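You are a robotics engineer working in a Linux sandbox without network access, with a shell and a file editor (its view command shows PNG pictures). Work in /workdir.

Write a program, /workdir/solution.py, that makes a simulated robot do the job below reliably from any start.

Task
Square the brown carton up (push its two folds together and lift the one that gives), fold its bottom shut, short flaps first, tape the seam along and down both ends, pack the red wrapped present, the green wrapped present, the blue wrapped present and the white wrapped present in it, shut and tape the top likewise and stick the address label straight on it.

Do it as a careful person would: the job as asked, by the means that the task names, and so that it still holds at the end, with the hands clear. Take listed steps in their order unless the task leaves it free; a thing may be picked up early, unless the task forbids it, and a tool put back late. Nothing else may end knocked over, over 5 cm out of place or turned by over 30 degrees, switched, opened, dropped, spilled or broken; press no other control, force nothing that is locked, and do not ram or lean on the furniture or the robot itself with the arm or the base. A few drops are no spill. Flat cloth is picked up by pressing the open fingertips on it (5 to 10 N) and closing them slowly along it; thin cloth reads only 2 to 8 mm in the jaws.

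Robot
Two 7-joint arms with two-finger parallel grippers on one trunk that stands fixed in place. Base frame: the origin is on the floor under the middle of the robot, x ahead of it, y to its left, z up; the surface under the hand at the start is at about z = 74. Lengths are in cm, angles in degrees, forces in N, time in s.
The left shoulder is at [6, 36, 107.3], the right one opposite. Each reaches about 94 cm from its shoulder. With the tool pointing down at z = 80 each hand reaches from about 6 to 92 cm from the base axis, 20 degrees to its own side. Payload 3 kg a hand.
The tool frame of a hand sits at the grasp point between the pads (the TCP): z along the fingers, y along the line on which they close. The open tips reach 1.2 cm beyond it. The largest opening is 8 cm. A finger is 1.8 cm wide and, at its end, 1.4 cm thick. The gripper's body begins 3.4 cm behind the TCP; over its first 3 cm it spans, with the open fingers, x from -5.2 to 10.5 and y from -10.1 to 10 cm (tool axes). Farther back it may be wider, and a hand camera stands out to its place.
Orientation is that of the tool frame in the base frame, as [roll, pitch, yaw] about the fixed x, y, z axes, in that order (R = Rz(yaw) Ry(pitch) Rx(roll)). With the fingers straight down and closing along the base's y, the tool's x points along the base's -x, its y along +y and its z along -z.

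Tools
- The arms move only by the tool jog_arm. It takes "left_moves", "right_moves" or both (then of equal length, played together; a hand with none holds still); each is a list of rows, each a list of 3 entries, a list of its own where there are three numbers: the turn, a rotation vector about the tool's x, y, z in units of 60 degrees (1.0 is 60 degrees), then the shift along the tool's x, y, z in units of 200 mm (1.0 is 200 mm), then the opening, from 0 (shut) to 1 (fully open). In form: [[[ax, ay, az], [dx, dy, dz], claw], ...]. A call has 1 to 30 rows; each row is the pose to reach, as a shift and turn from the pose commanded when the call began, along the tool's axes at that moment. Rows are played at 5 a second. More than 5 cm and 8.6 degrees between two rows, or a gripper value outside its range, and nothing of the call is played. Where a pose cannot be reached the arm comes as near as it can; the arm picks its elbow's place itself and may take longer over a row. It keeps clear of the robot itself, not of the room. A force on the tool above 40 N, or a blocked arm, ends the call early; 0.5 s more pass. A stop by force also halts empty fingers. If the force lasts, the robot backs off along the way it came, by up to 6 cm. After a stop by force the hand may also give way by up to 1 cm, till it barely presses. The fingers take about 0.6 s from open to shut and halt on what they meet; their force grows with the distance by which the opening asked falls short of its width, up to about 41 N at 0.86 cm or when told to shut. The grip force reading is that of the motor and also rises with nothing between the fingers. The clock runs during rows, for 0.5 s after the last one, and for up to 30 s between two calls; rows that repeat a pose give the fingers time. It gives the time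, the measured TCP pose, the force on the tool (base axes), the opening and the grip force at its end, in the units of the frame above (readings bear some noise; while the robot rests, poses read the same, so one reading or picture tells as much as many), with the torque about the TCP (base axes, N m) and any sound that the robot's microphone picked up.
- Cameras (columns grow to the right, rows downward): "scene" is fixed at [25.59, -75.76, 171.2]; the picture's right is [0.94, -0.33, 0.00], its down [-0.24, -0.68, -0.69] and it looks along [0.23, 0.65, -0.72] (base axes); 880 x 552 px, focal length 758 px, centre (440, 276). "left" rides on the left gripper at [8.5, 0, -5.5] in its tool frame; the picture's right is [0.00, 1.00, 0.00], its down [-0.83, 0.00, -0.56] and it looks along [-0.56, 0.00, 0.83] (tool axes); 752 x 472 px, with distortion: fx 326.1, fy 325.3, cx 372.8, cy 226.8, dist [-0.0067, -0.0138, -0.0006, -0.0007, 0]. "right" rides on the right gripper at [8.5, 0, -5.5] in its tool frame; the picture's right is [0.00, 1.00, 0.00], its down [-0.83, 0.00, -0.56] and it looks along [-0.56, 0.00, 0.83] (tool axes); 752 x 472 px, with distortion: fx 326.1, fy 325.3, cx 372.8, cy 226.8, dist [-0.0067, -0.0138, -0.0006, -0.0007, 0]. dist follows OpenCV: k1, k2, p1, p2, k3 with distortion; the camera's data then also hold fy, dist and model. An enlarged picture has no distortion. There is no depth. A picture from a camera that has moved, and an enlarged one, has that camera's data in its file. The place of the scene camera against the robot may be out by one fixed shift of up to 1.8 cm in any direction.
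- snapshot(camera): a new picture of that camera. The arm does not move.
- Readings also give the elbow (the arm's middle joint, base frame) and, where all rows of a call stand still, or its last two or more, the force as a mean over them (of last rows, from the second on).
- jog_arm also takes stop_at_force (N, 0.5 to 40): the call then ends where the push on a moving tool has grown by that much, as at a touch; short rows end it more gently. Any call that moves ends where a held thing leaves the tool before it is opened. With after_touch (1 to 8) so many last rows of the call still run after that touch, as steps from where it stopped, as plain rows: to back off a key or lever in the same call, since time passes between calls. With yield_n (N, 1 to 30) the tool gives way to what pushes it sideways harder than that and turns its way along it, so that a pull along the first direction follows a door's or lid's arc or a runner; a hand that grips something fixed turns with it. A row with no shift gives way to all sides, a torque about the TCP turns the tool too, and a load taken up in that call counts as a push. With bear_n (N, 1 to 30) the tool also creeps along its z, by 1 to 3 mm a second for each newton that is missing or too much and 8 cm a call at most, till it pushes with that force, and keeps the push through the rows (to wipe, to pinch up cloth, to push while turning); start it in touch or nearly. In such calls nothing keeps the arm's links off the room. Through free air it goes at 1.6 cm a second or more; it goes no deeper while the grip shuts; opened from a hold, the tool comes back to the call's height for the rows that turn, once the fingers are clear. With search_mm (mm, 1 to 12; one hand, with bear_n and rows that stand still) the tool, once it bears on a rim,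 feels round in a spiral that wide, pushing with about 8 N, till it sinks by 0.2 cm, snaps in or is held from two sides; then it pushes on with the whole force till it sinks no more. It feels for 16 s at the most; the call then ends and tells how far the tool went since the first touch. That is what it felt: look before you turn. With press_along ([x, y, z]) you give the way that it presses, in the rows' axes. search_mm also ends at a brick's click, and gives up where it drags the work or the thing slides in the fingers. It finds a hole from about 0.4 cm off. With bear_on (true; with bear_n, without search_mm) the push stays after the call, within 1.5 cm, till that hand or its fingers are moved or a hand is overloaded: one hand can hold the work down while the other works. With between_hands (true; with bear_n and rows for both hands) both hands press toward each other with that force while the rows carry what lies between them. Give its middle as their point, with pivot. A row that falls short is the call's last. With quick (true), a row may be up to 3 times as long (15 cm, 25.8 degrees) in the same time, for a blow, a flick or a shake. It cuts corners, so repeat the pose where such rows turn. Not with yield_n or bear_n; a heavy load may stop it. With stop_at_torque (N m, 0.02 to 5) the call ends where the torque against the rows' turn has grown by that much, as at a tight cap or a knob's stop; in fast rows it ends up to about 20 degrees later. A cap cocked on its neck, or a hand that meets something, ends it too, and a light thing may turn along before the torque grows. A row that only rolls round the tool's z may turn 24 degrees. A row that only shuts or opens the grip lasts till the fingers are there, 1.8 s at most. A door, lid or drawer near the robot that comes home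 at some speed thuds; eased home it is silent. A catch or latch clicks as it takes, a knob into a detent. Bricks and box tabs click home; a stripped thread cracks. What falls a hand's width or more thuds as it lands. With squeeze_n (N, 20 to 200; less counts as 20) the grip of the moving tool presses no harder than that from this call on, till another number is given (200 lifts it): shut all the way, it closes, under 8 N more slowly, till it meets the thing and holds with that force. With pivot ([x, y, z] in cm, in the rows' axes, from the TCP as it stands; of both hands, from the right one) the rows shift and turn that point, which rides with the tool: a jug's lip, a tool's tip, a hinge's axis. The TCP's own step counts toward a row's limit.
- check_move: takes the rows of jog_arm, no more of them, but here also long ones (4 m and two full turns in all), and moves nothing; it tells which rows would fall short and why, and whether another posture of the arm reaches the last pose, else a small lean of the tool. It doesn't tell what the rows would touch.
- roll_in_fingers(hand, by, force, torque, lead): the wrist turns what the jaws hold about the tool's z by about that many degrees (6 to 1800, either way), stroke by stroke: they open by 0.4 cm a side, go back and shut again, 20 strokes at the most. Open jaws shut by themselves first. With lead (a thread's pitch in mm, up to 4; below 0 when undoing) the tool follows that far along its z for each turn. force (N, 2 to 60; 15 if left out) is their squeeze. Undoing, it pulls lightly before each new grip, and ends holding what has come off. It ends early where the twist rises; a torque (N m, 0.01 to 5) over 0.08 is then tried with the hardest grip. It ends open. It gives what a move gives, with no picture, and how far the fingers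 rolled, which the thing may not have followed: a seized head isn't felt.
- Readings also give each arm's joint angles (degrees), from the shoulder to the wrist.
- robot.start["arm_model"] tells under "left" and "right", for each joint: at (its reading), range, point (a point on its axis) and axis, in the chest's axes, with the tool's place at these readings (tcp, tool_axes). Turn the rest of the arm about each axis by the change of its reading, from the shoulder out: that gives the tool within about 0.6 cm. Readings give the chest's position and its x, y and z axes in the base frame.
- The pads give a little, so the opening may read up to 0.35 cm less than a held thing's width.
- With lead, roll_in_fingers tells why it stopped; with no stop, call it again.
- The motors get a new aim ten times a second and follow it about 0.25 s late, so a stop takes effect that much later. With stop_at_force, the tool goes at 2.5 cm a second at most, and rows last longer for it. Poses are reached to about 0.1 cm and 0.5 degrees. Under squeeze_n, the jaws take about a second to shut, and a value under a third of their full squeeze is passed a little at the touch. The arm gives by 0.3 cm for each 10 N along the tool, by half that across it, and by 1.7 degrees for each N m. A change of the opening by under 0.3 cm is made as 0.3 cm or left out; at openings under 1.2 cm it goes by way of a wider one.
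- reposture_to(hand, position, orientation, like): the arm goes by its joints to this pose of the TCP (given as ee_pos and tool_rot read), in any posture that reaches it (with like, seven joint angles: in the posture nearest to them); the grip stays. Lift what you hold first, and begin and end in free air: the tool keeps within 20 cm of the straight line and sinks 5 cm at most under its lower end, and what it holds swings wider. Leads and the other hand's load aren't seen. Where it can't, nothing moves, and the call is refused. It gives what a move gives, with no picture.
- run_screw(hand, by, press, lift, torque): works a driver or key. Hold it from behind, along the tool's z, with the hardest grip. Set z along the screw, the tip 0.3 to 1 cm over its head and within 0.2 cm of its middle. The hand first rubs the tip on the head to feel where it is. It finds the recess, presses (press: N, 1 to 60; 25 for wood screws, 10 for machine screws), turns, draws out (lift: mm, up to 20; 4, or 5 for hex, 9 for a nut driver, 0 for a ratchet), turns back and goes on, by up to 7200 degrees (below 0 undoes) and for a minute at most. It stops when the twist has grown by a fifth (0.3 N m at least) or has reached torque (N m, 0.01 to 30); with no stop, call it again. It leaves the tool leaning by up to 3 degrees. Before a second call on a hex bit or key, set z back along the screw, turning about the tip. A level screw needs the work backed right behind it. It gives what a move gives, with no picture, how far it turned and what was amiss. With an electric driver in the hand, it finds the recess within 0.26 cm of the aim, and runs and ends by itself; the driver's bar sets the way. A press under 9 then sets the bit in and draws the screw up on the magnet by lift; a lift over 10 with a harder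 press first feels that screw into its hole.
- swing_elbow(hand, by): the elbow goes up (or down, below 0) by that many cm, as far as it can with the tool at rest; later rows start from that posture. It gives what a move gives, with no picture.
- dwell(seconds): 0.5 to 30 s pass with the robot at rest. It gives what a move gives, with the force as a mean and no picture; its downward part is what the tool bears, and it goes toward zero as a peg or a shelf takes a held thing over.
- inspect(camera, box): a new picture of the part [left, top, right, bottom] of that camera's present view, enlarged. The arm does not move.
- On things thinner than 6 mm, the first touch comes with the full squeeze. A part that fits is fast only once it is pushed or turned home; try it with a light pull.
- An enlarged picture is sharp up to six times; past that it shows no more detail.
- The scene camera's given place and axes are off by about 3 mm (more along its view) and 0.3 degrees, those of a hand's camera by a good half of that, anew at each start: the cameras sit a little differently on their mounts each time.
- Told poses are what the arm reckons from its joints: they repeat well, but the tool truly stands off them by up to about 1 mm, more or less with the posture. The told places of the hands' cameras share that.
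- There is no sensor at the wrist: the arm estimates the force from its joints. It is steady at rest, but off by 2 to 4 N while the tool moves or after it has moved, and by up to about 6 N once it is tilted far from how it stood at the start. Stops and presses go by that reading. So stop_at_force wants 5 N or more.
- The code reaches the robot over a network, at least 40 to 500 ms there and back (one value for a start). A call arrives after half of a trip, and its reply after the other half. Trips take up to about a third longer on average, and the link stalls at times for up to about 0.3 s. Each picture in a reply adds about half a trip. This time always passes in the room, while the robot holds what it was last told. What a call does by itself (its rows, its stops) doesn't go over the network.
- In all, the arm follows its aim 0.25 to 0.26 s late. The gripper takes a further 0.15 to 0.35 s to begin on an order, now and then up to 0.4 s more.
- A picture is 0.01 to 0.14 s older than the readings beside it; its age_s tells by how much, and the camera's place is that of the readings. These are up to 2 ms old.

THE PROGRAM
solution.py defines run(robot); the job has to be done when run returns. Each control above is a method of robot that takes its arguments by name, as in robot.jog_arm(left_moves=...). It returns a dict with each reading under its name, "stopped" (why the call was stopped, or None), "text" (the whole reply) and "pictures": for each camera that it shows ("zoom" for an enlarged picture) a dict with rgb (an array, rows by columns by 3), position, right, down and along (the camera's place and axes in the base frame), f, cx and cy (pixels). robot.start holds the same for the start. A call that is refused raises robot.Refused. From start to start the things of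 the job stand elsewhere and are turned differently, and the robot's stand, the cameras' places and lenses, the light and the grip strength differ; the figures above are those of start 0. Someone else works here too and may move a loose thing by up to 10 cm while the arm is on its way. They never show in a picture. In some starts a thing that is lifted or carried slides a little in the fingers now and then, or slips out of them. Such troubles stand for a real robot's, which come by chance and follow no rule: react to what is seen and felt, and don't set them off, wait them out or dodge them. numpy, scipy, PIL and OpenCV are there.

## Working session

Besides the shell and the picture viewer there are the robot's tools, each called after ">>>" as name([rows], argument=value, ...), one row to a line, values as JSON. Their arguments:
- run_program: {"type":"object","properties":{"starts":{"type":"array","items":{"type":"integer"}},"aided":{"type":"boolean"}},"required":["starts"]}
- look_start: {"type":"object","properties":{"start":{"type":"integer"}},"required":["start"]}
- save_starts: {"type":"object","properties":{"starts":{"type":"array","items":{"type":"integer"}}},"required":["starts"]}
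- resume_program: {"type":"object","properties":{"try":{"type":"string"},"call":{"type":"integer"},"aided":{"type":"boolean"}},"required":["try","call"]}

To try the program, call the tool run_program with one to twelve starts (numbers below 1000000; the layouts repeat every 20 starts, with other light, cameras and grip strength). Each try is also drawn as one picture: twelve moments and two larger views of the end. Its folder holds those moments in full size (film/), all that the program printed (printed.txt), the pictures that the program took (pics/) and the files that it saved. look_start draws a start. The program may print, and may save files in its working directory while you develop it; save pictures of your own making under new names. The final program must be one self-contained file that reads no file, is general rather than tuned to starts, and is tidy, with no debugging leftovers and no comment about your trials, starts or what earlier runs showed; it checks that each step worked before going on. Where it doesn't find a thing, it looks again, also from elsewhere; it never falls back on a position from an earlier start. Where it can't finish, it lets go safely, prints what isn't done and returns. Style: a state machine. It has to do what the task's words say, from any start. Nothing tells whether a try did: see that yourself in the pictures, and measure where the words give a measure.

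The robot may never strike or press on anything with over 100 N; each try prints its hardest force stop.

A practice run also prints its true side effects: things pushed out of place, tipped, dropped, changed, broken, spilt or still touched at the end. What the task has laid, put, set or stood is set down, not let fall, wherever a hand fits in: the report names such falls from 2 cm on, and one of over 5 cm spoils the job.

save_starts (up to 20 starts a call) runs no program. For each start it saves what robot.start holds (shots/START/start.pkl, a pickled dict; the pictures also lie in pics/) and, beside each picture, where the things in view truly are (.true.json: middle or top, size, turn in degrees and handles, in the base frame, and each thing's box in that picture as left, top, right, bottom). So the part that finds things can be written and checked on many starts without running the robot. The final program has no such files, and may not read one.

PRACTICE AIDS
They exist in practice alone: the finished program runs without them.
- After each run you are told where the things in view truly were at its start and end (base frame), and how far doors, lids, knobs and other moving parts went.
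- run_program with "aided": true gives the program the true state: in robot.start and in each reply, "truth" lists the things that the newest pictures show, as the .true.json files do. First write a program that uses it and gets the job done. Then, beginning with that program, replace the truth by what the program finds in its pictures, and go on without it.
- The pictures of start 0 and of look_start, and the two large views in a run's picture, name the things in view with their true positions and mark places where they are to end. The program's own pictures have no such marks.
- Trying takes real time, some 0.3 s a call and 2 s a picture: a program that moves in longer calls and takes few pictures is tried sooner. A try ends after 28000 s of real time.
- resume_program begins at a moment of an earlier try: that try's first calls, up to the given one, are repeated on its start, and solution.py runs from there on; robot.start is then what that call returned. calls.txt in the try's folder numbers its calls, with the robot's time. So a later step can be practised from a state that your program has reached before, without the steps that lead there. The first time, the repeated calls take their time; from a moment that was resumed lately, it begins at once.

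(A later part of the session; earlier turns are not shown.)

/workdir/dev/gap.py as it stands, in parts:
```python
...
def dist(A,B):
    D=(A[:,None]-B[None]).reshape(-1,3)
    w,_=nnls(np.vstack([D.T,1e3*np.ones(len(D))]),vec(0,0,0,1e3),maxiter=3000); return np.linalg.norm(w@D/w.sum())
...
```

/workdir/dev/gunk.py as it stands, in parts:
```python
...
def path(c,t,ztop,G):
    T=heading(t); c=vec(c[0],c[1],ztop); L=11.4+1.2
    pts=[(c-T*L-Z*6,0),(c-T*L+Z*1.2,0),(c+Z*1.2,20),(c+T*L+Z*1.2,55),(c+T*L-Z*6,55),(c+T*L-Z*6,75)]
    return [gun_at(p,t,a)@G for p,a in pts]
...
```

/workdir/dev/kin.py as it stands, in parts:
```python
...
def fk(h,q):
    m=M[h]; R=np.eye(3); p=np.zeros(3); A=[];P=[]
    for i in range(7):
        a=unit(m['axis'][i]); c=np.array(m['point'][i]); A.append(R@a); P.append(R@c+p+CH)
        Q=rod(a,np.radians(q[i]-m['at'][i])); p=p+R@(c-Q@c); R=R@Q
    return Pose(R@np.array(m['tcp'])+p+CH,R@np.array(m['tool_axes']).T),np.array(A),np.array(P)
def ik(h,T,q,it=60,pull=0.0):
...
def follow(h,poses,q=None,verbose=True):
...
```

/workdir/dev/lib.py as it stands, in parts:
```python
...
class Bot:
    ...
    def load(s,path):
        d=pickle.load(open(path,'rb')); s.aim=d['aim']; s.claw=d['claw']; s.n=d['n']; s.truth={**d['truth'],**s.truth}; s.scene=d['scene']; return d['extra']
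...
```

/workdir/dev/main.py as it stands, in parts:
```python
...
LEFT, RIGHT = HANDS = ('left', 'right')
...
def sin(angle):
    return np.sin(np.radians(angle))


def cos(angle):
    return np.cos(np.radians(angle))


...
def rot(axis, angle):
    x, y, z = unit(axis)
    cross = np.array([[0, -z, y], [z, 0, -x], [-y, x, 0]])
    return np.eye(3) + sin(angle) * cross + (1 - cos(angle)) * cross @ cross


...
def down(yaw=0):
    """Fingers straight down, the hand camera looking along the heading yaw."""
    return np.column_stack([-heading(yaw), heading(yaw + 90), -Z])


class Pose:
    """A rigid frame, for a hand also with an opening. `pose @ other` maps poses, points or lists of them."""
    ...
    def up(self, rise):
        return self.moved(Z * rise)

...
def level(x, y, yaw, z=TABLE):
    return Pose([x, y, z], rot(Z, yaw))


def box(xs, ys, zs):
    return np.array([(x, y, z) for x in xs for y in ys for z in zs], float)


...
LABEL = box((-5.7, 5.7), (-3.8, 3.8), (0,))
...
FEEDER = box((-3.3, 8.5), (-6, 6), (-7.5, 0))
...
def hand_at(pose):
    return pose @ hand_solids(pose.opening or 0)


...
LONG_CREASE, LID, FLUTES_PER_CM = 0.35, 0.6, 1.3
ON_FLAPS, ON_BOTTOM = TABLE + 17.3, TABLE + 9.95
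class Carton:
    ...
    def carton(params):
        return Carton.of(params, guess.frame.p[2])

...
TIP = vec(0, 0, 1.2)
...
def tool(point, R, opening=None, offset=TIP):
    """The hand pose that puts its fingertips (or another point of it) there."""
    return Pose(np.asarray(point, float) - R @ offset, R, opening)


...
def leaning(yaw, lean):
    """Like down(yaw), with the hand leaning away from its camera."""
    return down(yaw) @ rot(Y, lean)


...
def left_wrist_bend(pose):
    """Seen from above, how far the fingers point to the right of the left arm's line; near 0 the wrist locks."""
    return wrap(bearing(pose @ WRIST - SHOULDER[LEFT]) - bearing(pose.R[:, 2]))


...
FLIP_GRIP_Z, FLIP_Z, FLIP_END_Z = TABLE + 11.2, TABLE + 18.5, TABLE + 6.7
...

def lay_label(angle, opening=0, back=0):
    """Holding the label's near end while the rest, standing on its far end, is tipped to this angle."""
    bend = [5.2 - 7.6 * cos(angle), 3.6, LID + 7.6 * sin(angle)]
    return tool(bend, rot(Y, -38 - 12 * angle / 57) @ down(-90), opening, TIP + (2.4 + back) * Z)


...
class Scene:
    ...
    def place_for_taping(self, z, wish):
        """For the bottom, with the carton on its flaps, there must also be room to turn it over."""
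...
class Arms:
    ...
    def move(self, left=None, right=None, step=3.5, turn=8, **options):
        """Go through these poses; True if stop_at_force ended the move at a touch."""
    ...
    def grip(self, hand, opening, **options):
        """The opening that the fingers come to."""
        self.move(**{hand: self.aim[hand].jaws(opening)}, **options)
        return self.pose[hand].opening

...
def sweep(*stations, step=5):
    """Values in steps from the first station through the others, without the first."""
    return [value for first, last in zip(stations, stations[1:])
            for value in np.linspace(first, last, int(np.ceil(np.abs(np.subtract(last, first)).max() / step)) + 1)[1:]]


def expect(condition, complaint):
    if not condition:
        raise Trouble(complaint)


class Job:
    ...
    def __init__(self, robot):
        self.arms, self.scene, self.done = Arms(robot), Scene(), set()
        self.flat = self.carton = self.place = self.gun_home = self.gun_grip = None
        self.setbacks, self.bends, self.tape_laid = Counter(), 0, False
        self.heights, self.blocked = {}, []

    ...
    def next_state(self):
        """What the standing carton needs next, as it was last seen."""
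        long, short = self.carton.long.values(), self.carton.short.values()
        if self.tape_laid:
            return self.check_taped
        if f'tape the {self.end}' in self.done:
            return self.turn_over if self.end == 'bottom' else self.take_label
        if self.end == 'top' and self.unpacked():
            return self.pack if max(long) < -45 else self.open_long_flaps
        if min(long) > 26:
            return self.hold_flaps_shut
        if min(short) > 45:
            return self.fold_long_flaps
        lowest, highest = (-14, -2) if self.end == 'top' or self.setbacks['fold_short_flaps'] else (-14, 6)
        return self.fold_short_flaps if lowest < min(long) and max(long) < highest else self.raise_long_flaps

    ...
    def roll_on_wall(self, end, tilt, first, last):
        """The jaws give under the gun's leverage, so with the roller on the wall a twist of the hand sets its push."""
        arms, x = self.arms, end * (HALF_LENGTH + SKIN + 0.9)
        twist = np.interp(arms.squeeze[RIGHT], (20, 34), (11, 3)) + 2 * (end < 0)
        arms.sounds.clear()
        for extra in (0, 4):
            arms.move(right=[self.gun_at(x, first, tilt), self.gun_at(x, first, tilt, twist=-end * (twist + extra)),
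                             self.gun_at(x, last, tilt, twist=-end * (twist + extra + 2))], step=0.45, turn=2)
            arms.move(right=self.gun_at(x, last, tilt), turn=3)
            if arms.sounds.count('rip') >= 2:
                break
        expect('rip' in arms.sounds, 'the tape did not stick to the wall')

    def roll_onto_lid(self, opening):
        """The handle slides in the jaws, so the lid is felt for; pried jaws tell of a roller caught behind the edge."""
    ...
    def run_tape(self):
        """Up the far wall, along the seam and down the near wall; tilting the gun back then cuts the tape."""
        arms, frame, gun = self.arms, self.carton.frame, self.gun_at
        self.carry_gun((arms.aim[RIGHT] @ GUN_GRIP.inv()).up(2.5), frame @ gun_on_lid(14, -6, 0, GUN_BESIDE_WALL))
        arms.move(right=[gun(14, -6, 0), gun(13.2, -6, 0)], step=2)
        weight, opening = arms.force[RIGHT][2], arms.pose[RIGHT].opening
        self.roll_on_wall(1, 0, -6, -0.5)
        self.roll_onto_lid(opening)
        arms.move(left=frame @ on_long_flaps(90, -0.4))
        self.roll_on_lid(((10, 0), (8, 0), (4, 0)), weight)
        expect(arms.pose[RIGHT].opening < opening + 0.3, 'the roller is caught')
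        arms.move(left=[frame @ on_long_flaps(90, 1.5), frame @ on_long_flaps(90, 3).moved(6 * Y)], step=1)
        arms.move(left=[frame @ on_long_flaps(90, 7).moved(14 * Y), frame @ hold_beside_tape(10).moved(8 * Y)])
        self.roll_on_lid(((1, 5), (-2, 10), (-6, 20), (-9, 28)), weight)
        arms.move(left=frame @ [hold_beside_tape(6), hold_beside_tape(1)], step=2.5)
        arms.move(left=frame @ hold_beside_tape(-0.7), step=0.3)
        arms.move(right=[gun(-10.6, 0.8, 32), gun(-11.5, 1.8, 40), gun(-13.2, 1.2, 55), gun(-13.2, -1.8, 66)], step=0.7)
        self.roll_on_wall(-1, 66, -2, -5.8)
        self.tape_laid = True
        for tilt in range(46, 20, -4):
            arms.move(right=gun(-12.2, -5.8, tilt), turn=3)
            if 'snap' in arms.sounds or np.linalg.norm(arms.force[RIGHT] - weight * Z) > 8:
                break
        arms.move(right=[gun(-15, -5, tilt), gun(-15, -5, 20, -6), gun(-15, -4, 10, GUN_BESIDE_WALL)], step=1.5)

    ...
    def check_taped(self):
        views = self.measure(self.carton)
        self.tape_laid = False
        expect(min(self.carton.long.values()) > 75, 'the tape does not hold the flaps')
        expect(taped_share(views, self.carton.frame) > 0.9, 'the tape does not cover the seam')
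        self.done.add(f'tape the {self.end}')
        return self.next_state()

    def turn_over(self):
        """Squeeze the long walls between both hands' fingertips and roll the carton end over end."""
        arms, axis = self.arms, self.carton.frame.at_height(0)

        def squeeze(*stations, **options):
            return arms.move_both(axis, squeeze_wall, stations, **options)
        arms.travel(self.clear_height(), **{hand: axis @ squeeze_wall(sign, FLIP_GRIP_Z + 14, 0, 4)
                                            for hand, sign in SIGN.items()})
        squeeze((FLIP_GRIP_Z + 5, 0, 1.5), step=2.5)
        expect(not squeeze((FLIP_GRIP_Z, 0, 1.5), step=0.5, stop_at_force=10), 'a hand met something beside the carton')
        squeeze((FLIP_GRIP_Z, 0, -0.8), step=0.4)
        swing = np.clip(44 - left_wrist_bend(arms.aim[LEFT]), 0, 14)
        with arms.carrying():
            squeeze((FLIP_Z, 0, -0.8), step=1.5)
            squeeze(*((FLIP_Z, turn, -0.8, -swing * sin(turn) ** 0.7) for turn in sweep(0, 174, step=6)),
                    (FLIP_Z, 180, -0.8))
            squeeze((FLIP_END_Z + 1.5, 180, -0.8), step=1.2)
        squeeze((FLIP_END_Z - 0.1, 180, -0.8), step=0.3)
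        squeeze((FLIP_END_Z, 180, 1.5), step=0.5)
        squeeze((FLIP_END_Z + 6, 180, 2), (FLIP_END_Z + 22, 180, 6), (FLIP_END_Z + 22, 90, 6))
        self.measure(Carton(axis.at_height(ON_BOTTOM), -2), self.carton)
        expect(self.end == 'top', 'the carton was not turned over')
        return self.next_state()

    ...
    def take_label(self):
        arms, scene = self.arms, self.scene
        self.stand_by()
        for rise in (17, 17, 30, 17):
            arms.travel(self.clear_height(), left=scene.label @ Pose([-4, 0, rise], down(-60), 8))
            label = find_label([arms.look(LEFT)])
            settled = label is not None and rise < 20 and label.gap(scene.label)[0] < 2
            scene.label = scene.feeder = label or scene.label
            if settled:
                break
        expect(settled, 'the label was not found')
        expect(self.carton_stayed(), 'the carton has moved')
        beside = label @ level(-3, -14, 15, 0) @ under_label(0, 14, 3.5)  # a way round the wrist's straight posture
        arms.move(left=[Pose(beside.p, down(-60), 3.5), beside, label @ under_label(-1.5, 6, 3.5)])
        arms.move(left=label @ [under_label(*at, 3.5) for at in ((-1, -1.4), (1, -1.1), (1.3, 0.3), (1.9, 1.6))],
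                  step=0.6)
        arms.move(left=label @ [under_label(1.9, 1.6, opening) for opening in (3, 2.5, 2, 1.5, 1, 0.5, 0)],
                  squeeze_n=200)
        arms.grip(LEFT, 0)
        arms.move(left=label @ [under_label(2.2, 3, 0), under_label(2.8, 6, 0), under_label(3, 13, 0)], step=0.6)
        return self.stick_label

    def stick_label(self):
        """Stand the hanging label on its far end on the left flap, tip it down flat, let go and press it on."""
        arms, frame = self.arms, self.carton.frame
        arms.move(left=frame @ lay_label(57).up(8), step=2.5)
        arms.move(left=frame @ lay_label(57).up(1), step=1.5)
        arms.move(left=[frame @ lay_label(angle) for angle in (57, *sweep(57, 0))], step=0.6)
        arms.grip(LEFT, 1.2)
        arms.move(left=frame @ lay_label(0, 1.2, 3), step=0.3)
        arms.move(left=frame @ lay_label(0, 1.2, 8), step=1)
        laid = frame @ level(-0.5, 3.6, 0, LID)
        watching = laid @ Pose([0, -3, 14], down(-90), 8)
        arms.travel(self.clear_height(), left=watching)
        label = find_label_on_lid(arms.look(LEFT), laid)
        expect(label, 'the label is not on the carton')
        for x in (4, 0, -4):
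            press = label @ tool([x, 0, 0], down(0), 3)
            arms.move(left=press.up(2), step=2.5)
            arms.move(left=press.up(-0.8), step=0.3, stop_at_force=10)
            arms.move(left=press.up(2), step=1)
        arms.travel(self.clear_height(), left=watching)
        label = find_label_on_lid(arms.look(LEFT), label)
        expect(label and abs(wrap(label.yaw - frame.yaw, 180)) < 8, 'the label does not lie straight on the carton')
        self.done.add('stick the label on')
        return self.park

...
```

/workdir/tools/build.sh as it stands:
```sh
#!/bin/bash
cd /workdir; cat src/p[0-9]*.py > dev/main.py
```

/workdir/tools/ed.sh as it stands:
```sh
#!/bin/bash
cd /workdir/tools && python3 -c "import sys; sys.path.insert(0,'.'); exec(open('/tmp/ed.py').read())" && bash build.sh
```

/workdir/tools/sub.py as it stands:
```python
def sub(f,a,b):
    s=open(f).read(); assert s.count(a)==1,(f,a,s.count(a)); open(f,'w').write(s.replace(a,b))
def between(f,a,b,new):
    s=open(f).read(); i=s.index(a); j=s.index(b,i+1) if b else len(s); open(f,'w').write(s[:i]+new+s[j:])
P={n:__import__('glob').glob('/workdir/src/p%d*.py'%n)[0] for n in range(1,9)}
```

```bash
cd /workdir; cat > /tmp/ed.py <<'EOF'
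from sub import *
sub(P[8],'''            squeeze(*((FLIP_Z, turn, -0.8, -swing * sin(turn) ** 0.7) for turn in sweep(0, 174, step=6)),
                    (FLIP_Z, 180, -0.8))
''','''            squeeze(*((FLIP_Z, turn, -0.8, -swing * sin(turn)) for turn in sweep(0, 180, step=6)))
''')
between(P[5],"def lay_label(",None,'''def lay_label(skew, angle, opening=0, back=0):
    """Holding the label's near end while the rest, standing on its far end, is tipped to this angle."""
    bend = [5.2 - 7.6 * cos(angle), 3.6, LID + 7.6 * sin(angle)]
    held = tool(bend, rot(Y, -38 - 12 * angle / 57) @ down(-90), opening, TIP + (2.4 + back) * Z)
    return held @ tool(TIP, rot(Y, skew), opening)


def under_label(skew, inward, rise, opening):
    """In the label's frame, with the lower finger's tip this far past its free end, the hand skewed to the left."""
    return tool([LABEL[0, 0] + inward, 0, rise], rot(Y, -50) @ leaning(-90, skew), opening, TIP - opening / 2 * Y)
''')
between(P[8],"        beside = label @ level(-3, -14","        laid = frame @",'''        self.skew = np.clip((22 + left_wrist_bend(label @ under_label(0, 0, 0, 0))) / 1.75, 0, 22)

        def under(*stations):
            return [label @ under_label(self.skew, *station) for station in stations]
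        beside = label @ level(-3, -14, 15, 0) @ under_label(self.skew, 0, 14, 3.5)  # round the wrist's straight posture
        arms.move(left=[Pose(beside.p, down(-60), 3.5), beside, *under((-1.5, 6, 3.5))])
        arms.move(left=under((-1, -1.4, 3.5), (1, -1.1, 3.5), (1.3, 0.3, 3.5), (1.9, 1.6, 3.5)), step=0.6)
        arms.move(left=under(*((1.9, 1.6, opening) for opening in (3, 2.5, 2, 1.5, 1, 0.5, 0))), squeeze_n=200)
        arms.grip(LEFT, 0)
        arms.move(left=under((2.2, 3, 0), (2.8, 6, 0), (3, 13, 0)), step=0.6)
        return self.stick_label

    def stick_label(self):
        """Stand the hanging label on its far end on the left flap, tip it down flat, let go and press it on."""
        arms, frame, skew = self.arms, self.carton.frame, self.skew
        arms.move(left=frame @ lay_label(skew, 57).up(8), step=2.5)
        arms.move(left=frame @ lay_label(skew, 57).up(1), step=1.5)
        arms.move(left=[frame @ lay_label(skew, angle) for angle in (57, *sweep(57, 0))], step=0.6)
        arms.grip(LEFT, 1.2)
        arms.move(left=frame @ lay_label(skew, 0, 1.2, 3), step=0.3)
        arms.move(left=frame @ lay_label(skew, 0, 1.2, 8), step=1)
''')
sub(P[8],"self.gun_home = self.gun_grip = None","self.gun_home = self.gun_grip = self.skew = None")
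EOF
tools/ed.sh; cat > /tmp/k.py <<'EOF'
import sys,pickle,glob; sys.path.insert(0,'/workdir/dev')
import kin, lib
from gap import *
L=lambda P: lib.Pose(P.p,P.R)
body=box((-11.4,11.4),(-7.9,7.9),(-10,LID))
for sk in (0,10,22):
    print(sk,[[round(dist(A,body),1) for A in hand_at(lay_label(sk,a,o))] for a,o in ((57,0),(0,0),(0,1.2))])
    print('  ',[[round(dist(A,FEEDER),1) for A in hand_at(under_label(sk,*at,3.5))] for at in ((-1,-1.4),(1,-1.1),(1.9,1.6))], min(np.concatenate(hand_at(under_label(sk,-1,-1.4,3.5)))[:,2])+7.5)
W=pickle.load(open('/workdir/dev/scenes2.pkl','rb'))
for n,(s,f) in sorted(W.items()):
    label=s.label; b=left_wrist_bend(label@under_label(0,0,0,0)); sk=np.clip((22+b)/1.75,0,22)
    s.presents={}; F=s.place_for_taping(ON_BOTTOM,s.place_for_taping(ON_FLAPS,f.p).p)
    P=label@Pose([-4,0,17],down(-60),8); q=kin.ik(LEFT,L(P),[0,10,20,115,0,55,-50],it=100)[0]
    beside=label@level(-3,-14,15,0)@under_label(sk,0,14,3.5); qs=[]
    for p in [Pose(beside.p,down(-60)),beside]+[label@under_label(sk,*a,3.5) for a in ((-1.5,6),(-1,-1.4),(1.9,1.6),(3,13))]+[F@lay_label(sk,57).up(8),F@lay_label(sk,57),F@lay_label(sk,0),F@lay_label(sk,0,1.2,8)]:
        q,w=kin.follow(LEFT,[L(p)],q,verbose=False); qs.append(np.r_[q,w,kin.fk(LEFT,q)[2][3][1]])
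    qs=np.array(qs)
    print(n,np.round(label.p[:2]),'yaw %.0f bend %.0f skew %.0f'%(label.yaw,b,sk),'J5',qs[2:,4].round().astype(int),'J6',qs[2:,5].round().astype(int),'m%.0f e%.1f elbow %.0f/%.0f'%(qs[:,9].min(),qs[:,7].max(),qs[:,10].max(),s.left_end))
EOF
python3 /tmp/k.py
```

```text
0 [[np.float64(7.9), np.float64(6.8), np.float64(3.1), np.float64(9.2), np.float64(11.7), np.float64(12.5)], [np.float64(1.9), np.float64(1.0), np.float64(1.5), np.float64(4.4), np.float64(7.4), np.float64(9.5)], [np.float64(2.3), np.float64(0.7), np.float64(1.5), np.float64(4.4), np.float64(7.4), np.float64(9.5)]]
   [[np.float64(1.7), np.float64(3.4), np.float64(6.3), np.float64(7.2), np.float64(8.5), np.float64(13.9)], [np.float64(1.6), np.float64(1.4), np.float64(5.0), np.float64(5.9), np.float64(7.3), np.float64(12.6)], [np.float64(4.3), np.float64(1.4), np.float64(6.0), np.float64(6.9), np.float64(8.3), np.float64(13.6)]] 2.6603519045146147
10 [[np.float64(7.8), np.float64(6.7), np.float64(2.9), np.float64(8.5), np.float64(12.2), np.float64(12.3)], [np.float64(1.8), np.float64(0.9), np.float64(1.1), np.float64(3.6), np.float64(7.8), np.float64(9.1)], [np.float64(2.1), np.float64(0.5), np.float64(1.1), np.float64(3.6), np.float64(7.8), np.float64(9.1)]]
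   [[np.float64(1.6), np.float64(3.3), np.float64(5.9), np.float64(6.2), np.float64(9.6), np.float64(13.0)], [np.float64(1.5), np.float64(1.3), np.float64(4.6), np.float64(4.9), np.float64(8.3), np.float64(11.6)], [np.float64(4.2), np.float64(1.3), np.float64(5.6), np.float64(5.9), np.float64(9.3), np.float64(12.8)]] 2.4033552147371804
22 [[np.float64(7.7), np.float64(6.6), np.float64(2.5), np.float64(7.6), np.float64(12.7), np.float64(11.7)], [np.float64(1.6), np.float64(0.8), np.float64(0.4), np.float64(2.5), np.float64(8.3), np.float64(8.0)], [np.float64(2.0), np.float64(0.4), np.float64(0.4), np.float64(2.5), np.float64(8.3), np.float64(8.0)]]
   [[np.float64(1.4), np.float64(3.1), np.float64(5.3), np.float64(4.9), np.float64(10.8), np.float64(11.7)], [np.float64(1.4), np.float64(1.1), np.float64(3.9), np.float64(3.6), np.float64(9.5), np.float64(10.4)], [np.float64(4.1), np.float64(1.1), np.float64(5.0), np.float64(4.6), np.float64(10.6), np.float64(11.5)]] 1.9875417447606445
0 [70. 25.] yaw 0 bend -16 skew 4 J5 [-139 -145 -141 -121  -90 -105  -94  -81] J6 [17 26 20  7 26 26 20 23] m19 e0.0 elbow 34/59
1 [64. 26.] yaw -17 bend 11 skew 19 J5 [-144 -149 -144 -129  -67  -66  -60  -59] J6 [ 26  36  31  17 114 109 103 111] m15 e0.0 elbow 37/54
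2 [73. 29.] yaw -23 bend 25 skew 22 J5 [-143 -151 -145 -126  -88  -96  -91  -81] J6 [30 39 36 26 77 78 76 77] m13 e0.0 elbow 53/59
3 [84. 26.] yaw 11 bend -25 skew 0 J5 [-109 -123 -109  -68  -87 -102  -86  -78] J6 [ 2  7 -1  1 20 16  8 18] m27 e0.0 elbow 28/58
4 [74. 23.] yaw -1 bend -16 skew 4 J5 [-135 -142 -137 -114  -53  -56  -47  -44] J6 [14 22 16  4 66 61 53 61] m22 e0.0 elbow 33/54
5 [71. 26.] yaw 13 bend -33 skew 0 J5 [-122 -132 -128 -105  -61  -65  -56  -53] J6 [20 24 19 11 58 54 48 54] m32 e0.0 elbow 31/54
6 [65. 25.] yaw 12 bend -34 skew 0 J5 [-127 -136 -133 -113  -58  -60  -54  -51] J6 [24 30 25 16 81 77 69 76] m28 e0.0 elbow 33/54
7 [75. 20.] yaw 0 bend -19 skew 1 J5 [-132 -140 -134 -108  -84  -97  -82  -75] J6 [12 20 14  0 24 20 13 21] m24 e0.0 elbow 31/55
8 [66. 24.] yaw 18 bend -45 skew 0 J5 [-113 -122 -119 -101  -64  -69  -62  -56] J6 [28 31 27 22 63 59 51 57] m39 e0.0 elbow 32/54
9 [78. 20.] yaw 12 bend -34 skew 0 J5 [-107 -118 -110  -84  -59  -63  -54  -51] J6 [13 15 11  9 54 50 46 52] m42 e0.0 elbow 28/54
10 [75. 19.] yaw 0 bend -20 skew 1 J5 [-131 -139 -134 -108  -74  -84  -68  -65] J6 [12 19 13 -1 25 20 16 23] m25 e0.0 elbow 30/53
11 [67. 20.] yaw -4 bend -17 skew 3 J5 [-141 -147 -143 -125  -57  -62  -55  -49] J6 [19 28 23 10 72 68 58 65] m17 e0.0 elbow 33/55
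12 [70. 19.] yaw 0 bend -22 skew 0 J5 [-137 -144 -140 -120  -85  -97  -90  -75] J6 [16 24 19  6 35 33 24 30] m20 e0.0 elbow 34/54
13 [67. 27.] yaw -17 bend 13 skew 20 J5 [-143 -148 -143 -127  -73  -83  -77  -63] J6 [24 34 29 16 50 51 47 47] m16 e0.0 elbow 37/59
14 [72. 29.] yaw 0 bend -9 skew 8 J5 [-138 -145 -140 -119  -83  -95  -86  -73] J6 [17 25 19  7 37 35 28 33] m19 e0.0 elbow 35/59
15 [67. 27.] yaw 5 bend -21 skew 0 J5 [-142 -148 -145 -127  -61  -66  -60  -54] J6 [19 29 24 10 70 67 58 64] m16 e0.0 elbow 36/59
16 [66. 25.] yaw -5 bend -8 skew 8 J5 [-142 -148 -144 -127  -60  -61  -56  -53] J6 [21 30 25 12 95 90 83 90] m16 e0.0 elbow 35/54
17 [60. 29.] yaw 11 bend -31 skew 0 J5 [-137 -145 -143 -125  -69  -76  -71  -63] J6 [25 35 29 15 66 64 57 61] m19 e0.0 elbow 35/59
18 [65. 24.] yaw 0 bend -18 skew 2 J5 [-143 -149 -145 -128  -88 -104  -96  -79] J6 [20 30 25 11 28 31 25 25] m15 e0.0 elbow 35/59
19 [67. 21.] yaw -12 bend -3 skew 11 J5 [-140 -147 -142 -124  -78  -91  -84  -68] J6 [21 29 24 12 40 41 35 36] m17 e0.0 elbow 34/54
```

```bash
cd /workdir; cat > /tmp/ed.py <<'EOF'
from sub import *
sub(P[5],"rot(Y, -38 - 12 * angle / 57) @ down(-90), opening, TIP + (2.4 + back) * Z)","rot(Y, skew / 5 - 38 - 12 * angle / 57) @ down(-90), opening, TIP + (2.4 + back) * Z)")
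sub(P[8],'''        expect('rip' in arms.sounds, 'the tape did not stick to the wall')
''','''        expect('rip' in arms.sounds, 'the tape did not stick to the wall')
        return arms.sounds.count('rip')
''')
sub(P[8],"        self.roll_on_wall(1, 0, -6, -0.5)\n","        rips = self.roll_on_wall(1, 0, -6, -0.5)\n")
sub(P[8],'''        self.roll_on_wall(-1, 66, -2, -5.8)
        self.tape_laid = True
''','''        self.rips = min(rips, self.roll_on_wall(-1, 66, -2, -5.8))
''')
sub(P[8],"self.setbacks, self.bends, self.tape_laid = Counter(), 0, False","self.setbacks, self.bends, self.rips = Counter(), 0, 0")
sub(P[8],"        if self.tape_laid:\n","        if self.rips:\n")
sub(P[8],'''        self.tape_laid = False
''','''        rips, self.rips = self.rips, 0
''')
sub(P[8],'''        self.done.add(f'tape the {self.end}')
''','''        expect(rips > 1 or self.setbacks['check_taped'] > 1, 'the tape does not reach far down both ends')
        self.done.add(f'tape the {self.end}')
''')
sub(P[8],'''"""The jaws give under the gun's leverage, so with the roller on the wall a twist of the hand sets its push."""
''','''"""The jaws give under the gun's leverage, so with the roller on the wall a twist of the hand sets its push.

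        The roll rips audibly for each 2 cm or so of tape that sticks; the count is returned."""
''')
EOF
tools/ed.sh; grep -n "take_label\|TROUBLE\|END" runs/064_start142/brief.txt runs/064_start141/brief.txt; cat solution.py; cd dev; timeout 200 python3 mock.py 2>&1 | tail -5
```

```text
runs/064_start142/brief.txt:64:>take_label #320 t654 r[-0.5,-1.4,2.2]t3 g[-0.0,3.7,2.2]t0 b[0.5,-4.0,5.2]t20 w[0.2,3.7,5.7]t0
runs/064_start142/brief.txt:66:#325 ['take_label:1821'] stopped in row 18 (left hand): the arm was blocked (forearm on something outside); the commanded pose is now the measured one
runs/064_start142/brief.txt:67:TROUBLE #325 take_label stopped in row 18 (left hand): the arm was blocked (forearm on something outside)
runs/064_start142/brief.txt:71:>take_label #330 t675 r[-0.5,-1.4,2.2]t3 g[-0.0,3.7,2.2]t0 b[0.5,-4.0,5.2]t20 w[0.2,3.7,5.7]t0
runs/064_start142/brief.txt:73:#335 ['take_label:1821'] stopped in row 18 (left hand): the arm was blocked (forearm on something outside); the commanded pose is now the measured one
runs/064_start142/brief.txt:74:TROUBLE #335 take_label stopped in row 18 (left hand): the arm was blocked (forearm on something outside)
runs/064_start142/brief.txt:78:>take_label #340 t697 r[-0.5,-1.3,2.2]t3 g[-0.0,3.8,2.2]t0 b[0.5,-4.0,5.2]t20 w[0.2,3.7,5.7]t0
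runs/064_start142/brief.txt:80:#345 ['take_label:1821'] stopped in row 18 (left hand): the arm was blocked; the commanded pose is now the measured one
runs/064_start142/brief.txt:81:TROUBLE #345 take_label stopped in row 18 (left hand): the arm was blocked
runs/064_start142/brief.txt:85:TROUBLE #347 look_again stopped in row 4 (left hand): the arm was blocked (forearm on something outside)
runs/064_start142/brief.txt:88:>take_label #351 t719 r[-0.5,-1.3,2.2]t3 g[-0.0,3.8,2.2]t0 b[0.5,-3.9,5.2]t20 w[0.2,3.8,5.7]t0
runs/064_start142/brief.txt:90:#356 ['take_label:1821'] stopped in row 18 (left hand): the arm was blocked (forearm on something outside); the commanded pose is now the measured one
runs/064_start142/brief.txt:91:TROUBLE #356 take_label stopped in row 18 (left hand): the arm was blocked (forearm on something outside)
runs/064_start142/brief.txt:94:END #358 t733 real1764 elbow50/59 margin(0, 'lJ5#345') done9
runs/064_start141/brief.txt:23:TROUBLE #91 take_gun stopped in row 7 (right hand): the held thing left the tool
runs/064_start141/brief.txt:33:TROUBLE #147 tape the tape did not stick to the wall
runs/064_start141/brief.txt:45:TROUBLE #203 turn_over left hand out of reach, approached as far as the arm can
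runs/064_start141/brief.txt:50:TROUBLE #216 look_again the carton is not seen as expected
runs/064_start141/brief.txt:56:TROUBLE #223 look_again the carton is not seen as expected
runs/064_start141/brief.txt:62:TROUBLE #230 look_again the carton is not seen as expected
runs/064_start141/brief.txt:68:TROUBLE #236 look_again the carton is not seen as expected
runs/064_start141/brief.txt:69:END #236 t503 real1206 elbow38/54 margin(0, 'lJ5#202') done3
import sys; sys.path.insert(0,'/workdir/dev')
import probe
def run(robot):
    probe.run(robot,stop=lambda name,job: name=='look_again' and sum(job.setbacks.values())>7)
check_taped 256 627
take_label 257 631
stick_label 264 654
park 281 693
{'fold the bottom', 'square the carton', 'fold the top', 'pack the red present', 'tape the bottom', 'pack the green present', 'tape the top', 'stick the label on', 'pack the white present', 'pack the blue present'} 282 697.4000000000002
```

```bash
cd /workdir; sed -n 24,67p src/p3_things.py; sed -n 198,284p src/p3_things.py; sed -n 1,121p src/p2_vision.py; ls runs/064_start144 | grep -v "^look_\|^fit_\|^state_"
```

```text
def rectangle(x0, x1, y0, y1):
    return box((x0, x1), (y0, y1), (0,))


def shade(view):
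    """Log brightness against the table's."""
    table = view.seen & (abs(view.warm) < 0.08) & (view.light > np.percentile(view.light, 25))
    return view.light - np.median(view.light[table if table.sum() > 500 else view.seen])


def cardboard(view):
    return ramp(view.warm, 0.5, 0.2)


def red_plastic(view):
    return ramp(-view.green, 0.2, 0.2)


def off_table(view):
    return np.maximum(ramp(abs(view.warm), 0.15, 0.06), ramp(-shade(view), 1.2, 0.2))


def wrapping(view, name):
    """Evidence for a present's paper; its ribbon counts as background."""
    if name == 'red':
        mask = (view.green < -0.2) & (view.warm > 0.6)
    elif name == 'green':
        mask = view.green - 0.35 * np.maximum(view.warm, 0) > 0.3
    elif name == 'blue':
        mask = (view.warm < -0.45) & (shade(view) > -1.3 + 0.8 * (view.warm + 0.6)) & (view.green < 0.5)
    else:
        dark = np.maximum(-shade(view), 0)
        mask = (view.warm > 0.1) & (view.warm < 0.45 + 0.3 * dark) & (abs(view.green) < 0.15) & (dark < 1.1)
    return 2 * cv2.GaussianBlur(np.float32(mask), (0, 0), 1) - 1


def without(plan, solids):
    """The plan view with these solids' footprints counted as background."""
    plan = plan.copy()
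    for solid in solids:
        corners = (solid[:, 1::-1] - (MAP_Y[0], MAP_X[0])) * MAP_RES
        cv2.fillConvexPoly(plan, cv2.convexHull(np.int32(corners)), -1)
    return plan



def find_board(views, taken):
    plan = without(plan_view(views, lambda view: ramp(abs(view.warm), 0.15, 0.06), TABLE + 0.8), taken)
    place, score = spot(plan, [(-1, rectangle(-11.5, 11.5, -10.5, 10.5)), (1, BOARD)], range(0, 180, 4))
    return level(*place) if score > 0.6 else None


def present_solid(size):
    return box((-size[0] / 2, size[0] / 2), (-size[1] / 2, size[1] / 2), (0, size[2]))


def ribbon_samples(size):
    """Points on a present's two ribbons (weight below 0) and beside them, from its middle, with their normals."""
    points, normals, weights = [], [], []
    for band, run, face in ((0, 1, 2), (1, 0, 2), (0, 2, 1), (1, 2, 0)):
        along = np.arange(0.8 if run < 2 else 0.25, size[run] / 2 - 0.25, 0.5)
        for weight, across in ((-2, (-0.2, 0, 0.2)), (1, (-0.9, -0.7, -0.5, 0.5, 0.7, 0.9))):
            grid = box(across, np.r_[-along, along], (-size[face] / 2, size[face] / 2))
            points.append(grid[:, np.argsort((band, run, face))])
            normals.append(np.sign(grid[:, 2:]) * np.eye(3)[face])
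            weights.append(np.full(len(grid), weight))
    return np.concatenate(points), np.concatenate(normals), np.concatenate(weights)


def present_match(view, paper, pose, size, ribbons):
    """How well the ribbons and the outline of a present with its middle at this pose lie on the paper, 1 at best."""
    points, normals, weights = ribbons
    weights = weights * np.maximum(normals @ unit(pose.inv() @ view.position), 0)
    match = weights @ sample(paper, view.project(pose @ points)) / abs(weights).sum() / 2
    for sign in (1, -1):
        corners = view.project(pose @ (CORNERS * (np.array(size) / 2 - 0.25 * sign)))
        hull = cv2.convexHull(np.float32(corners))[:, 0]
        sides = np.roll(hull, -1, 0) - hull
        outline = sample(paper, hull[:, None] + np.arange(0.05, 1, 0.1)[:, None] * sides[:, None])
        match += sign * np.average(outline.mean(1), weights=np.hypot(*sides.T)) / 4
    return match


def find_present(view, name, board, taken):
    """The present as it lies, also on its side or end: the frame under its middle and its size in that frame."""
    size, paper = PRESENTS[name], np.where(view.seen, wrapping(view, name), np.float32(-1))
    plan, ribbons = without(plan_view([view], lambda _: paper + 1, TABLE + 2.5) - 1, taken), ribbon_samples(size)
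    if name == 'white':
        red_ribbon = plan_view([view], lambda _: wrapping(view, 'red'), TABLE + 2.5) > 0
        plan[cv2.dilate(np.uint8(red_ribbon), np.ones((5 * MAP_RES,) * 2)) == 0] = -1
    for _ in range(3):
        blob, _ = spot(plan, [(-0.4, drum(0, 0, 5, (0,))), (1, drum(0, 0, 2.5, (0,)))], (0,))
        rows, columns = np.nonzero((plan > 0) & (np.hypot(MAP_X[:, None] - blob[0], MAP_Y - blob[1]) < 6))
        if len(rows) < 3 * MAP_RES ** 2:
            break
        blob[:2] = MAP_X[rows].mean(), MAP_Y[columns].mean()
        ray, tries = vec(*blob[:2], TABLE + 2.5) - view.position, []
        for tumble in (np.eye(3), rot(X, 90), rot(Y, 90)):
            lying = abs(tumble @ size)

            def foot(p):
                on_board = (abs(board.inv() @ vec(*p[:2], TABLE)) < BOARD[-1])[:2].all()
                return level(*p, TABLE + on_board * BOARD[-1, 2])

            def match(p):
                return present_match(view, paper, foot(p) @ Pose(lying[2] / 2 * Z, tumble), size, ribbons)
            middle = view.position + ray * (foot(blob).p[2] + lying[2] / 2 - view.position[2]) / ray[2]
            starts = (*middle[:2], 0) + box((-0.7, 0, 0.7), (-0.7, 0, 0.7), range(0, 180, 15))
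            for start in sorted(starts, key=match)[-3:]:
                place, score = climb(match, start, (0.4, 0.4, 8))
                tries.append((score, Present(foot(place), lying)))
            score, present = max(tries, key=lambda result: result[0])
            if score > 0.66:
                break
        if score > 0.45:
            return present
        plan = without(plan, [drum(*blob[:2], 3, (0,))])
    return None


def hand_solids(opening):
    """Convex pieces of a gripper in its tool frame: fingers, body, box, camera, wrist."""
    half = opening / 2
    finger = np.vstack([box((-0.9, 0.9), (half, half + 1.4), (1.2,)), box((-1, 1), (half, half + 2.9), (-3.4,))])
    camera = np.array([(x, y, z) for x, z in ((7.5, -6.1), (9.3, -4.9), (10.9, -6.9), (9, -9)) for y in (-1.6, 1.6)])
    return [finger, finger * (1, -1, 1), box((-1.9, 1.9), (-10.1, 10.1), (-10.5, -3.4)),
            box((-5.4, -1.9), (-3, 3), (-8.3, -4.3)), camera, drum(0, 0, 4.4, (-29.5, -11))]


def hand_at(pose):
    return pose @ hand_solids(pose.opening or 0)


# ---------------------------------------------------------------- pictures

MAP_RES = 3
MAP_X, MAP_Y = np.arange(10, 115, 1 / MAP_RES), np.arange(-85, 75, 1 / MAP_RES)


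def ramp(value, zero, width):
    return np.clip((value - zero) / width, -1, 1)


class View:
    """An undistorted picture as log-colour features; `warm` and `green` are 0 on the table."""

    def __init__(self, picture, blockers=()):
        self.position = np.array(picture['position'], float)
        self.axes = np.array([picture[k] for k in ('right', 'down', 'along')], float)
        self.focal = vec(picture['f'], picture.get('fy', picture['f']))
        self.centre = vec(picture['cx'], picture['cy'])
        matrix = np.vstack([np.c_[np.diag(self.focal), self.centre], Z])
        dist = np.array(picture.get('dist', np.zeros(5)), float)
        rgb = cv2.undistort(np.asarray(picture['rgb'], np.float32) + 6, matrix, dist)
        self.shape = rgb.shape[:2]
        self.seen = cv2.erode((rgb.min(-1) > 5.9).astype(np.uint8), np.ones((5, 5))) > 0
        self.hide(blockers)
        r, g, b = np.log(np.maximum(cv2.GaussianBlur(rgb, (0, 0), 0.8), 6)).transpose(2, 0, 1)
        self.warm, self.green, self.light = r - b, g - (r + b) / 2, (r + g + b) / 3

    def hide(self, solids, margin=0.25):
        self.seen &= ~self.cover([solid + margin * np.sign(solid - solid.mean(0)) for solid in solids])

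    def table_colour(self):
        """The table is the coolest large area in front of the robot."""
        region = self.seen & self.cover([box((40, 70), (-50, 40), (TABLE,))])
        region &= abs(self.warm - np.percentile(self.warm[region], 20)) < 0.1
        return np.median(self.warm[region]), np.median(self.green[region])

    def balance(self, table_colour):
        self.warm -= table_colour[0]
        self.green -= table_colour[1]

    def project(self, points):
        local = (np.asarray(points, float) - self.position) @ self.axes.T
        return local[..., :2] / np.maximum(local[..., 2:], 1.0) * self.focal + self.centre

    def paint(self, image, solid, value):
        """Fill in this convex solid on an image of the view, which may be smaller than the picture."""
        if ((solid - self.position) @ self.axes[2]).max() > 1:
            corners = np.clip((self.project(solid) + 0.5) * len(image) / self.shape[0] - 0.5, -3000, 3000)
            cv2.fillConvexPoly(image, cv2.convexHull(np.int32(corners * 8)), value, shift=3)

    def cover(self, solids, shrink=1):
        """Mask of the pixels that these convex solids fill."""
        mask = np.zeros((self.shape[0] // shrink, self.shape[1] // shrink), np.uint8)
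        for solid in solids:
            self.paint(mask, solid, 1)
        return mask > 0

    def pixels_per_cm(self, point):
        return self.focal[0] / np.linalg.norm(point - self.position)

    def outline(self, solids):
        """Samples of the silhouette: two vertex numbers, the share between them, the outward normal."""
        samples, first = [], 0
        for solid in solids:
            uv = self.project(solid)
            hull = cv2.convexHull(np.float32(uv), returnPoints=False).ravel()
            for a, b in zip(hull, np.roll(hull, -1)):
                length = np.linalg.norm(uv[b] - uv[a])
                if 2 < length < 3000:
                    normal = (uv[b] - uv[a])[::-1] * (1, -1) / length
                    count = int(length // 5) + 1
                    samples += [(first + a, first + b, (k + 0.5) / count, *normal) for k in range(count)]
            first += len(solid)
        samples = np.array(samples).reshape(-1, 5)
        uv, normals = self.outline_pixels(samples, solids), samples[:, 3:]
        free = np.float32(self.seen & ~self.cover(solids))
        keep = (sample(free, uv + 2.5 * normals) > 0.9) & (sample(np.float32(self.seen), uv - 2.5 * normals) > 0.9)
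        return samples[keep]

    def outline_pixels(self, samples, solids):
        uv = self.project(np.concatenate(solids))
        a, b, share = samples[:, 0].astype(int), samples[:, 1].astype(int), samples[:, 2:3]
        return uv[a] * (1 - share) + uv[b] * share


def sample(image, uv):
    if not len(uv):
        return np.zeros(uv.shape[:-1])
    grid = np.float32(uv).reshape(len(uv), -1, 2)
    return cv2.remap(np.float32(image), grid, None, cv2.INTER_LINEAR).reshape(uv.shape[:-1])


def plan_view(views, evidence, z):
    """The views' mean evidence on the level plane at height z, 0 where none sees it."""
    grid = np.stack(np.meshgrid(MAP_X, MAP_Y, [z], indexing='ij'), -1)[:, :, 0]
    total, weight = 0, 0
    for view in views:
        uv = view.project(grid)
        total = total + sample(evidence(view) * view.seen, uv)
        weight = weight + sample(view.seen, uv)
    return np.float32(total / np.maximum(weight, 1))


def spot(plan, patches, yaws):
    """Best (x, y, yaw) and score for a pattern of (weight, polygon) patches on a plan view."""
    reach = int(MAP_RES * max(np.hypot(*polygon[:, :2].T).max() for _, polygon in patches)) + 1
    padded = cv2.copyMakeBorder(plan, reach, reach, reach, reach, cv2.BORDER_CONSTANT, value=0)
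    best = (None, -np.inf)
    for yaw in yaws:
        pattern = np.zeros((2 * reach + 1,) * 2, np.float32)
        for weight, polygon in patches:
            corners = (polygon @ rot(Z, yaw).T)[:, 1::-1] * MAP_RES + reach
            cv2.fillConvexPoly(pattern, cv2.convexHull(np.int32(corners * 8)), weight, shift=3)
        _, score, _, (j, i) = cv2.minMaxLoc(cv2.matchTemplate(padded, pattern / abs(pattern).sum(), cv2.TM_CCORR))
        if score > best[1]:
            best = (vec(MAP_X[i], MAP_Y[j], yaw), score)
    return best


brief.txt
calls.txt
film
film.png
log.txt
main_used.py
pics
printed.txt
solution.py
```

```bash
cd /workdir; cat dev/data.py | head -40; cat dev/pres.py | head -30; sed -n 46,70p runs/064_start144/brief.txt; ls runs/064_start144/pics | head -5
```

```text
import glob, json, re, numpy as np, cam
def things(path):
    try: T=json.load(open(path.replace('.png','.true.json')))['things']
    except FileNotFoundError: return {}
    return {t['name']+(str(t['size'][0]) if t['name']=='wrapped present' else ''):t for t in T}
def survey():
    out=[]
    for d in sorted(glob.glob('/workdir/runs/04[123]_*')):
        n=int(d.split('start')[1])
        if n==21: continue
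        ps=sorted(glob.glob(d+'/pics/*.png')); T={}
        for p in ps+glob.glob(f'/workdir/shots/{n%20}/pics/*.png'): T={**things(p),**T}
        out.append((n,[p for p in ps if not p.split('/')[-1].startswith('000')],T))
    return sorted(out,key=lambda o:o[0]%20)
GUN={20:(58.5,-38.0,10),41:(55.8,-45.9,26),22:(60.8,-35.4,10),23:(69.9,-32.0,-6),25:(60.9,-42.9,13),26:(57.2,-46.2,25),28:(47.6,-45.4,9),30:(63.5,-43.0,10),31:(55.4,-42.8,5),33:(54.6,-33.0,29),34:(59.6,-40.8,-9),35:(50.7,-34.9,6),37:(42.6,-40.3,12),38:(53.5,-38.0,10)}
import main as M, cv2
def grow(s,m): c=s.mean(0); return s+m*np.sign(s-c)
CAMP=M.Pose([8.5,0,-5.5],np.column_stack([[0,1,0],[-0.8268,0,-0.5625],[-0.5625,0,0.8268]]))
def view(path,opening=8):
    c=cam.load(path); T=M.Pose(c['position'],np.column_stack([c['right'],c['down'],c['along']]))@CAMP.inv()
    v=M.View(c,[T@grow(s,0.25) for s in M.hand_solids(opening)[:3]]); v.tool=T; v.path=path; return v
def draw(v,solids,col=(0,255,0),im=None):
    if im is None:
        c=cam.load(v.path); im=cv2.undistort(c['rgb'],*cam.KD(c))[...,::-1].copy(); im[~v.seen]//=2
    for s in solids: cv2.polylines(im,[cv2.convexHull(np.int32(np.clip(v.project(s),-3000,3000)*8))],True,col,1,cv2.LINE_AA,3)
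    return im
def sheet(ims,cols,w,path='/workdir/view/m.png'):
    ims=[cv2.resize(i,(w,w*i.shape[0]//i.shape[1]),interpolation=cv2.INTER_AREA) for i in ims]
    ims+= [ims[0]*0]*(-len(ims)%cols)
    cv2.imwrite(path,np.vstack([np.hstack(ims[i:i+cols]) for i in range(0,len(ims),cols)]))
Q=[]
def spy():
    s0,f0=M.spot,M.fit
    def s(*a,**k): r=s0(*a,**k); Q.append('s%.2f'%r[1]); return r
    def f(*a,**k): r=f0(*a,**k); Q.append('m%.2f'%r[1]); return r
    c0=M.climb
    def c(*a,**k): r=c0(*a,**k); Q.append('c%.2f'%r[1]) if abs(r[1])<3 else 0; return r
    M.spot,M.fit,M.climb=s,f,c
def q(): r='['+' '.join(Q)+']'; Q.clear(); return r
def views(ps):
"""offline test of find_present on the looks of recent runs"""
import sys; sys.path.insert(0,'/workdir/dev')
from data import *
import main as M
from main import *
def cases(pattern,names=PRESENTS):
    for run in sorted(glob.glob('/workdir/runs/'+pattern)):
        log=open(run+'/log.txt').read()
        st=sorted((int(os.path.basename(f).split('_')[1]),f) for f in glob.glob(run+'/state_*.pkl'))
        for n in [int(m) for m in re.findall(r'#(\d+) snapshot left (?:reach_for|overview:\d+ survey)',log)]:
            f=[f for k,f in st if k<n and k>0] or [st[1][1]]
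            d=pickle.load(open(f[-1],'rb')); job=Job.__new__(Job); job.__dict__.update(d['job'])
            v=look(run,n)
            if v is None or not job.scene.gun: continue
            for name in job.unpacked():
                t=v.truth.get('wrapped present%.1f'%PRESENTS[name][0])
                if not t or name not in names or t['tilt']>5: continue
                F=level(*t['centre'][:2],t['yaw'],t['centre'][2]-PRESENTS[name][2]/2); S=F@present_solid(PRESENTS[name])
                uv=v.project(S); m=v.cover([S])
                if uv.min()<3 or (uv>(749,469)).any() or (m&~v.seen).sum()>0.03*m.sum(): continue
                yield run[-3:]+'#%d'%n,v,name,F,job
if __name__=='__main__':
    spy(); N=Counter(); bad=[]
    for tag,v,name,F,job in cases(sys.argv[1],sys.argv[2].split(',')):
        r=find_present(v,name,job.scene.board,job.taken()); s=q(); N[name]+=1
        if r is None or r.frame.gap(F)[0]>0.6 or abs(wrap(r.frame.yaw-F.yaw,90))>4 or not np.allclose(r.size,PRESENTS[name]):
            bad.append((tag,name)); print(tag,name,'h%.0f'%(v.position[2]-74),r and ((r.frame.p-F.p).round(1),r.size),s[:60])
    print(N,len(bad)); pickle.dump(bad,open('/tmp/bad.pkl','wb'))
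 #199 find_present blue NONE true[43.3,16.4,76.2]-14.0 tilt0
 #199 find_present white NONE true[53.1,14.4,76.4]-7.0 tilt0
 #205 carton [53.3,-15.1,34.2] z84 sh-1 L[-67,-68] S[4,-2] m0.84 | err [0.3,0.1,0.0] 0.2 th88 [-65,-64,0,1]
 #213 carton [53.2,-15.3,34.5] z84 sh-2 L[-68,-72] S[3,-2] m0.79 | err [0.2,-0.0,0.0] 0.5 th88 [-65,-64,0,1]
>pack #213 t500 
 #226 carton [53.1,-15.2,33.9] z84 sh-0 L[-68,-68] S[2,0] m0.94 | err [0.2,0.1,0.0] -0.1 th88 [-65,-64,0,1]
 #233 carton [53.2,-15.3,34.5] z84 sh-2 L[-66,-74] S[3,-2] m0.79 | err [0.1,-0.0,0.0] 0.5 th88 [-65,-64,0,1]
>pack #233 t537 
 #240 find_present white [52.2,14.7,173.0] err[-0.9,0.3,0.0] z76.4
 #246 carton [53.2,-15.0,34.1] z84 sh-1 L[-67,-68] S[4,-2] m0.93 | err [0.3,0.2,0.0] 0.1 th88 [-65,-64,0,1]
 #253 carton [53.2,-15.3,34.5] z84 sh-2 L[-66,-72] S[3,-2] m0.80 | err [0.2,-0.0,0.0] 0.5 th88 [-65,-64,0,1]
>pack #253 t572 
#265 ['pack:1769'] stopped in row 10 (left hand): the held thing left the tool; the commanded pose is now the measured one heard:thud
TROUBLE #265 pack stopped in row 10 (left hand): the held thing left the tool
>look_again #265 t593 
 #268 carton [53.2,-15.3,34.6] z84 sh-2 L[-66,-74] S[3,-2] m0.81 | err [0.1,-0.0,0.0] 0.6 th88 [-65,-64,0,1]
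>pack #268 t595 
 #284 carton [53.6,-17.2,29.3] z84 sh-1 L[-68,-66] S[2,-2] m0.88 | err [0.2,0.1,0.0] 0.3 th88 [-77,-63,0,1]
TROUBLE #285 pack the carton has moved
>look_again #288 t646 
 #291 carton [53.9,-18.3,27.5] z84 sh-2 L[52,-72] S[3,-2] m0.61 | err [0.2,-0.1,0.0] 0.5 th88 [-77,-63,0,1]
>open_long_flaps #291 t648 
 #298 carton [53.8,-18.3,27.4] z84 sh-2 L[-79,-74] S[3,-2] m0.80 | err [0.1,-0.1,0.0] 0.4 th88 [-77,-68,0,1]
>pack #298 t664 
 #311 carton [51.9,-18.3,43.2] z84 sh-2 L[-78,-70] S[4,-2] m0.92 | err [0.3,0.0,0.0] 0.2 th88 [-75,-68,0,1]
000_left.json
000_left.png
000_right.json
000_right.png
000_scene.json
```

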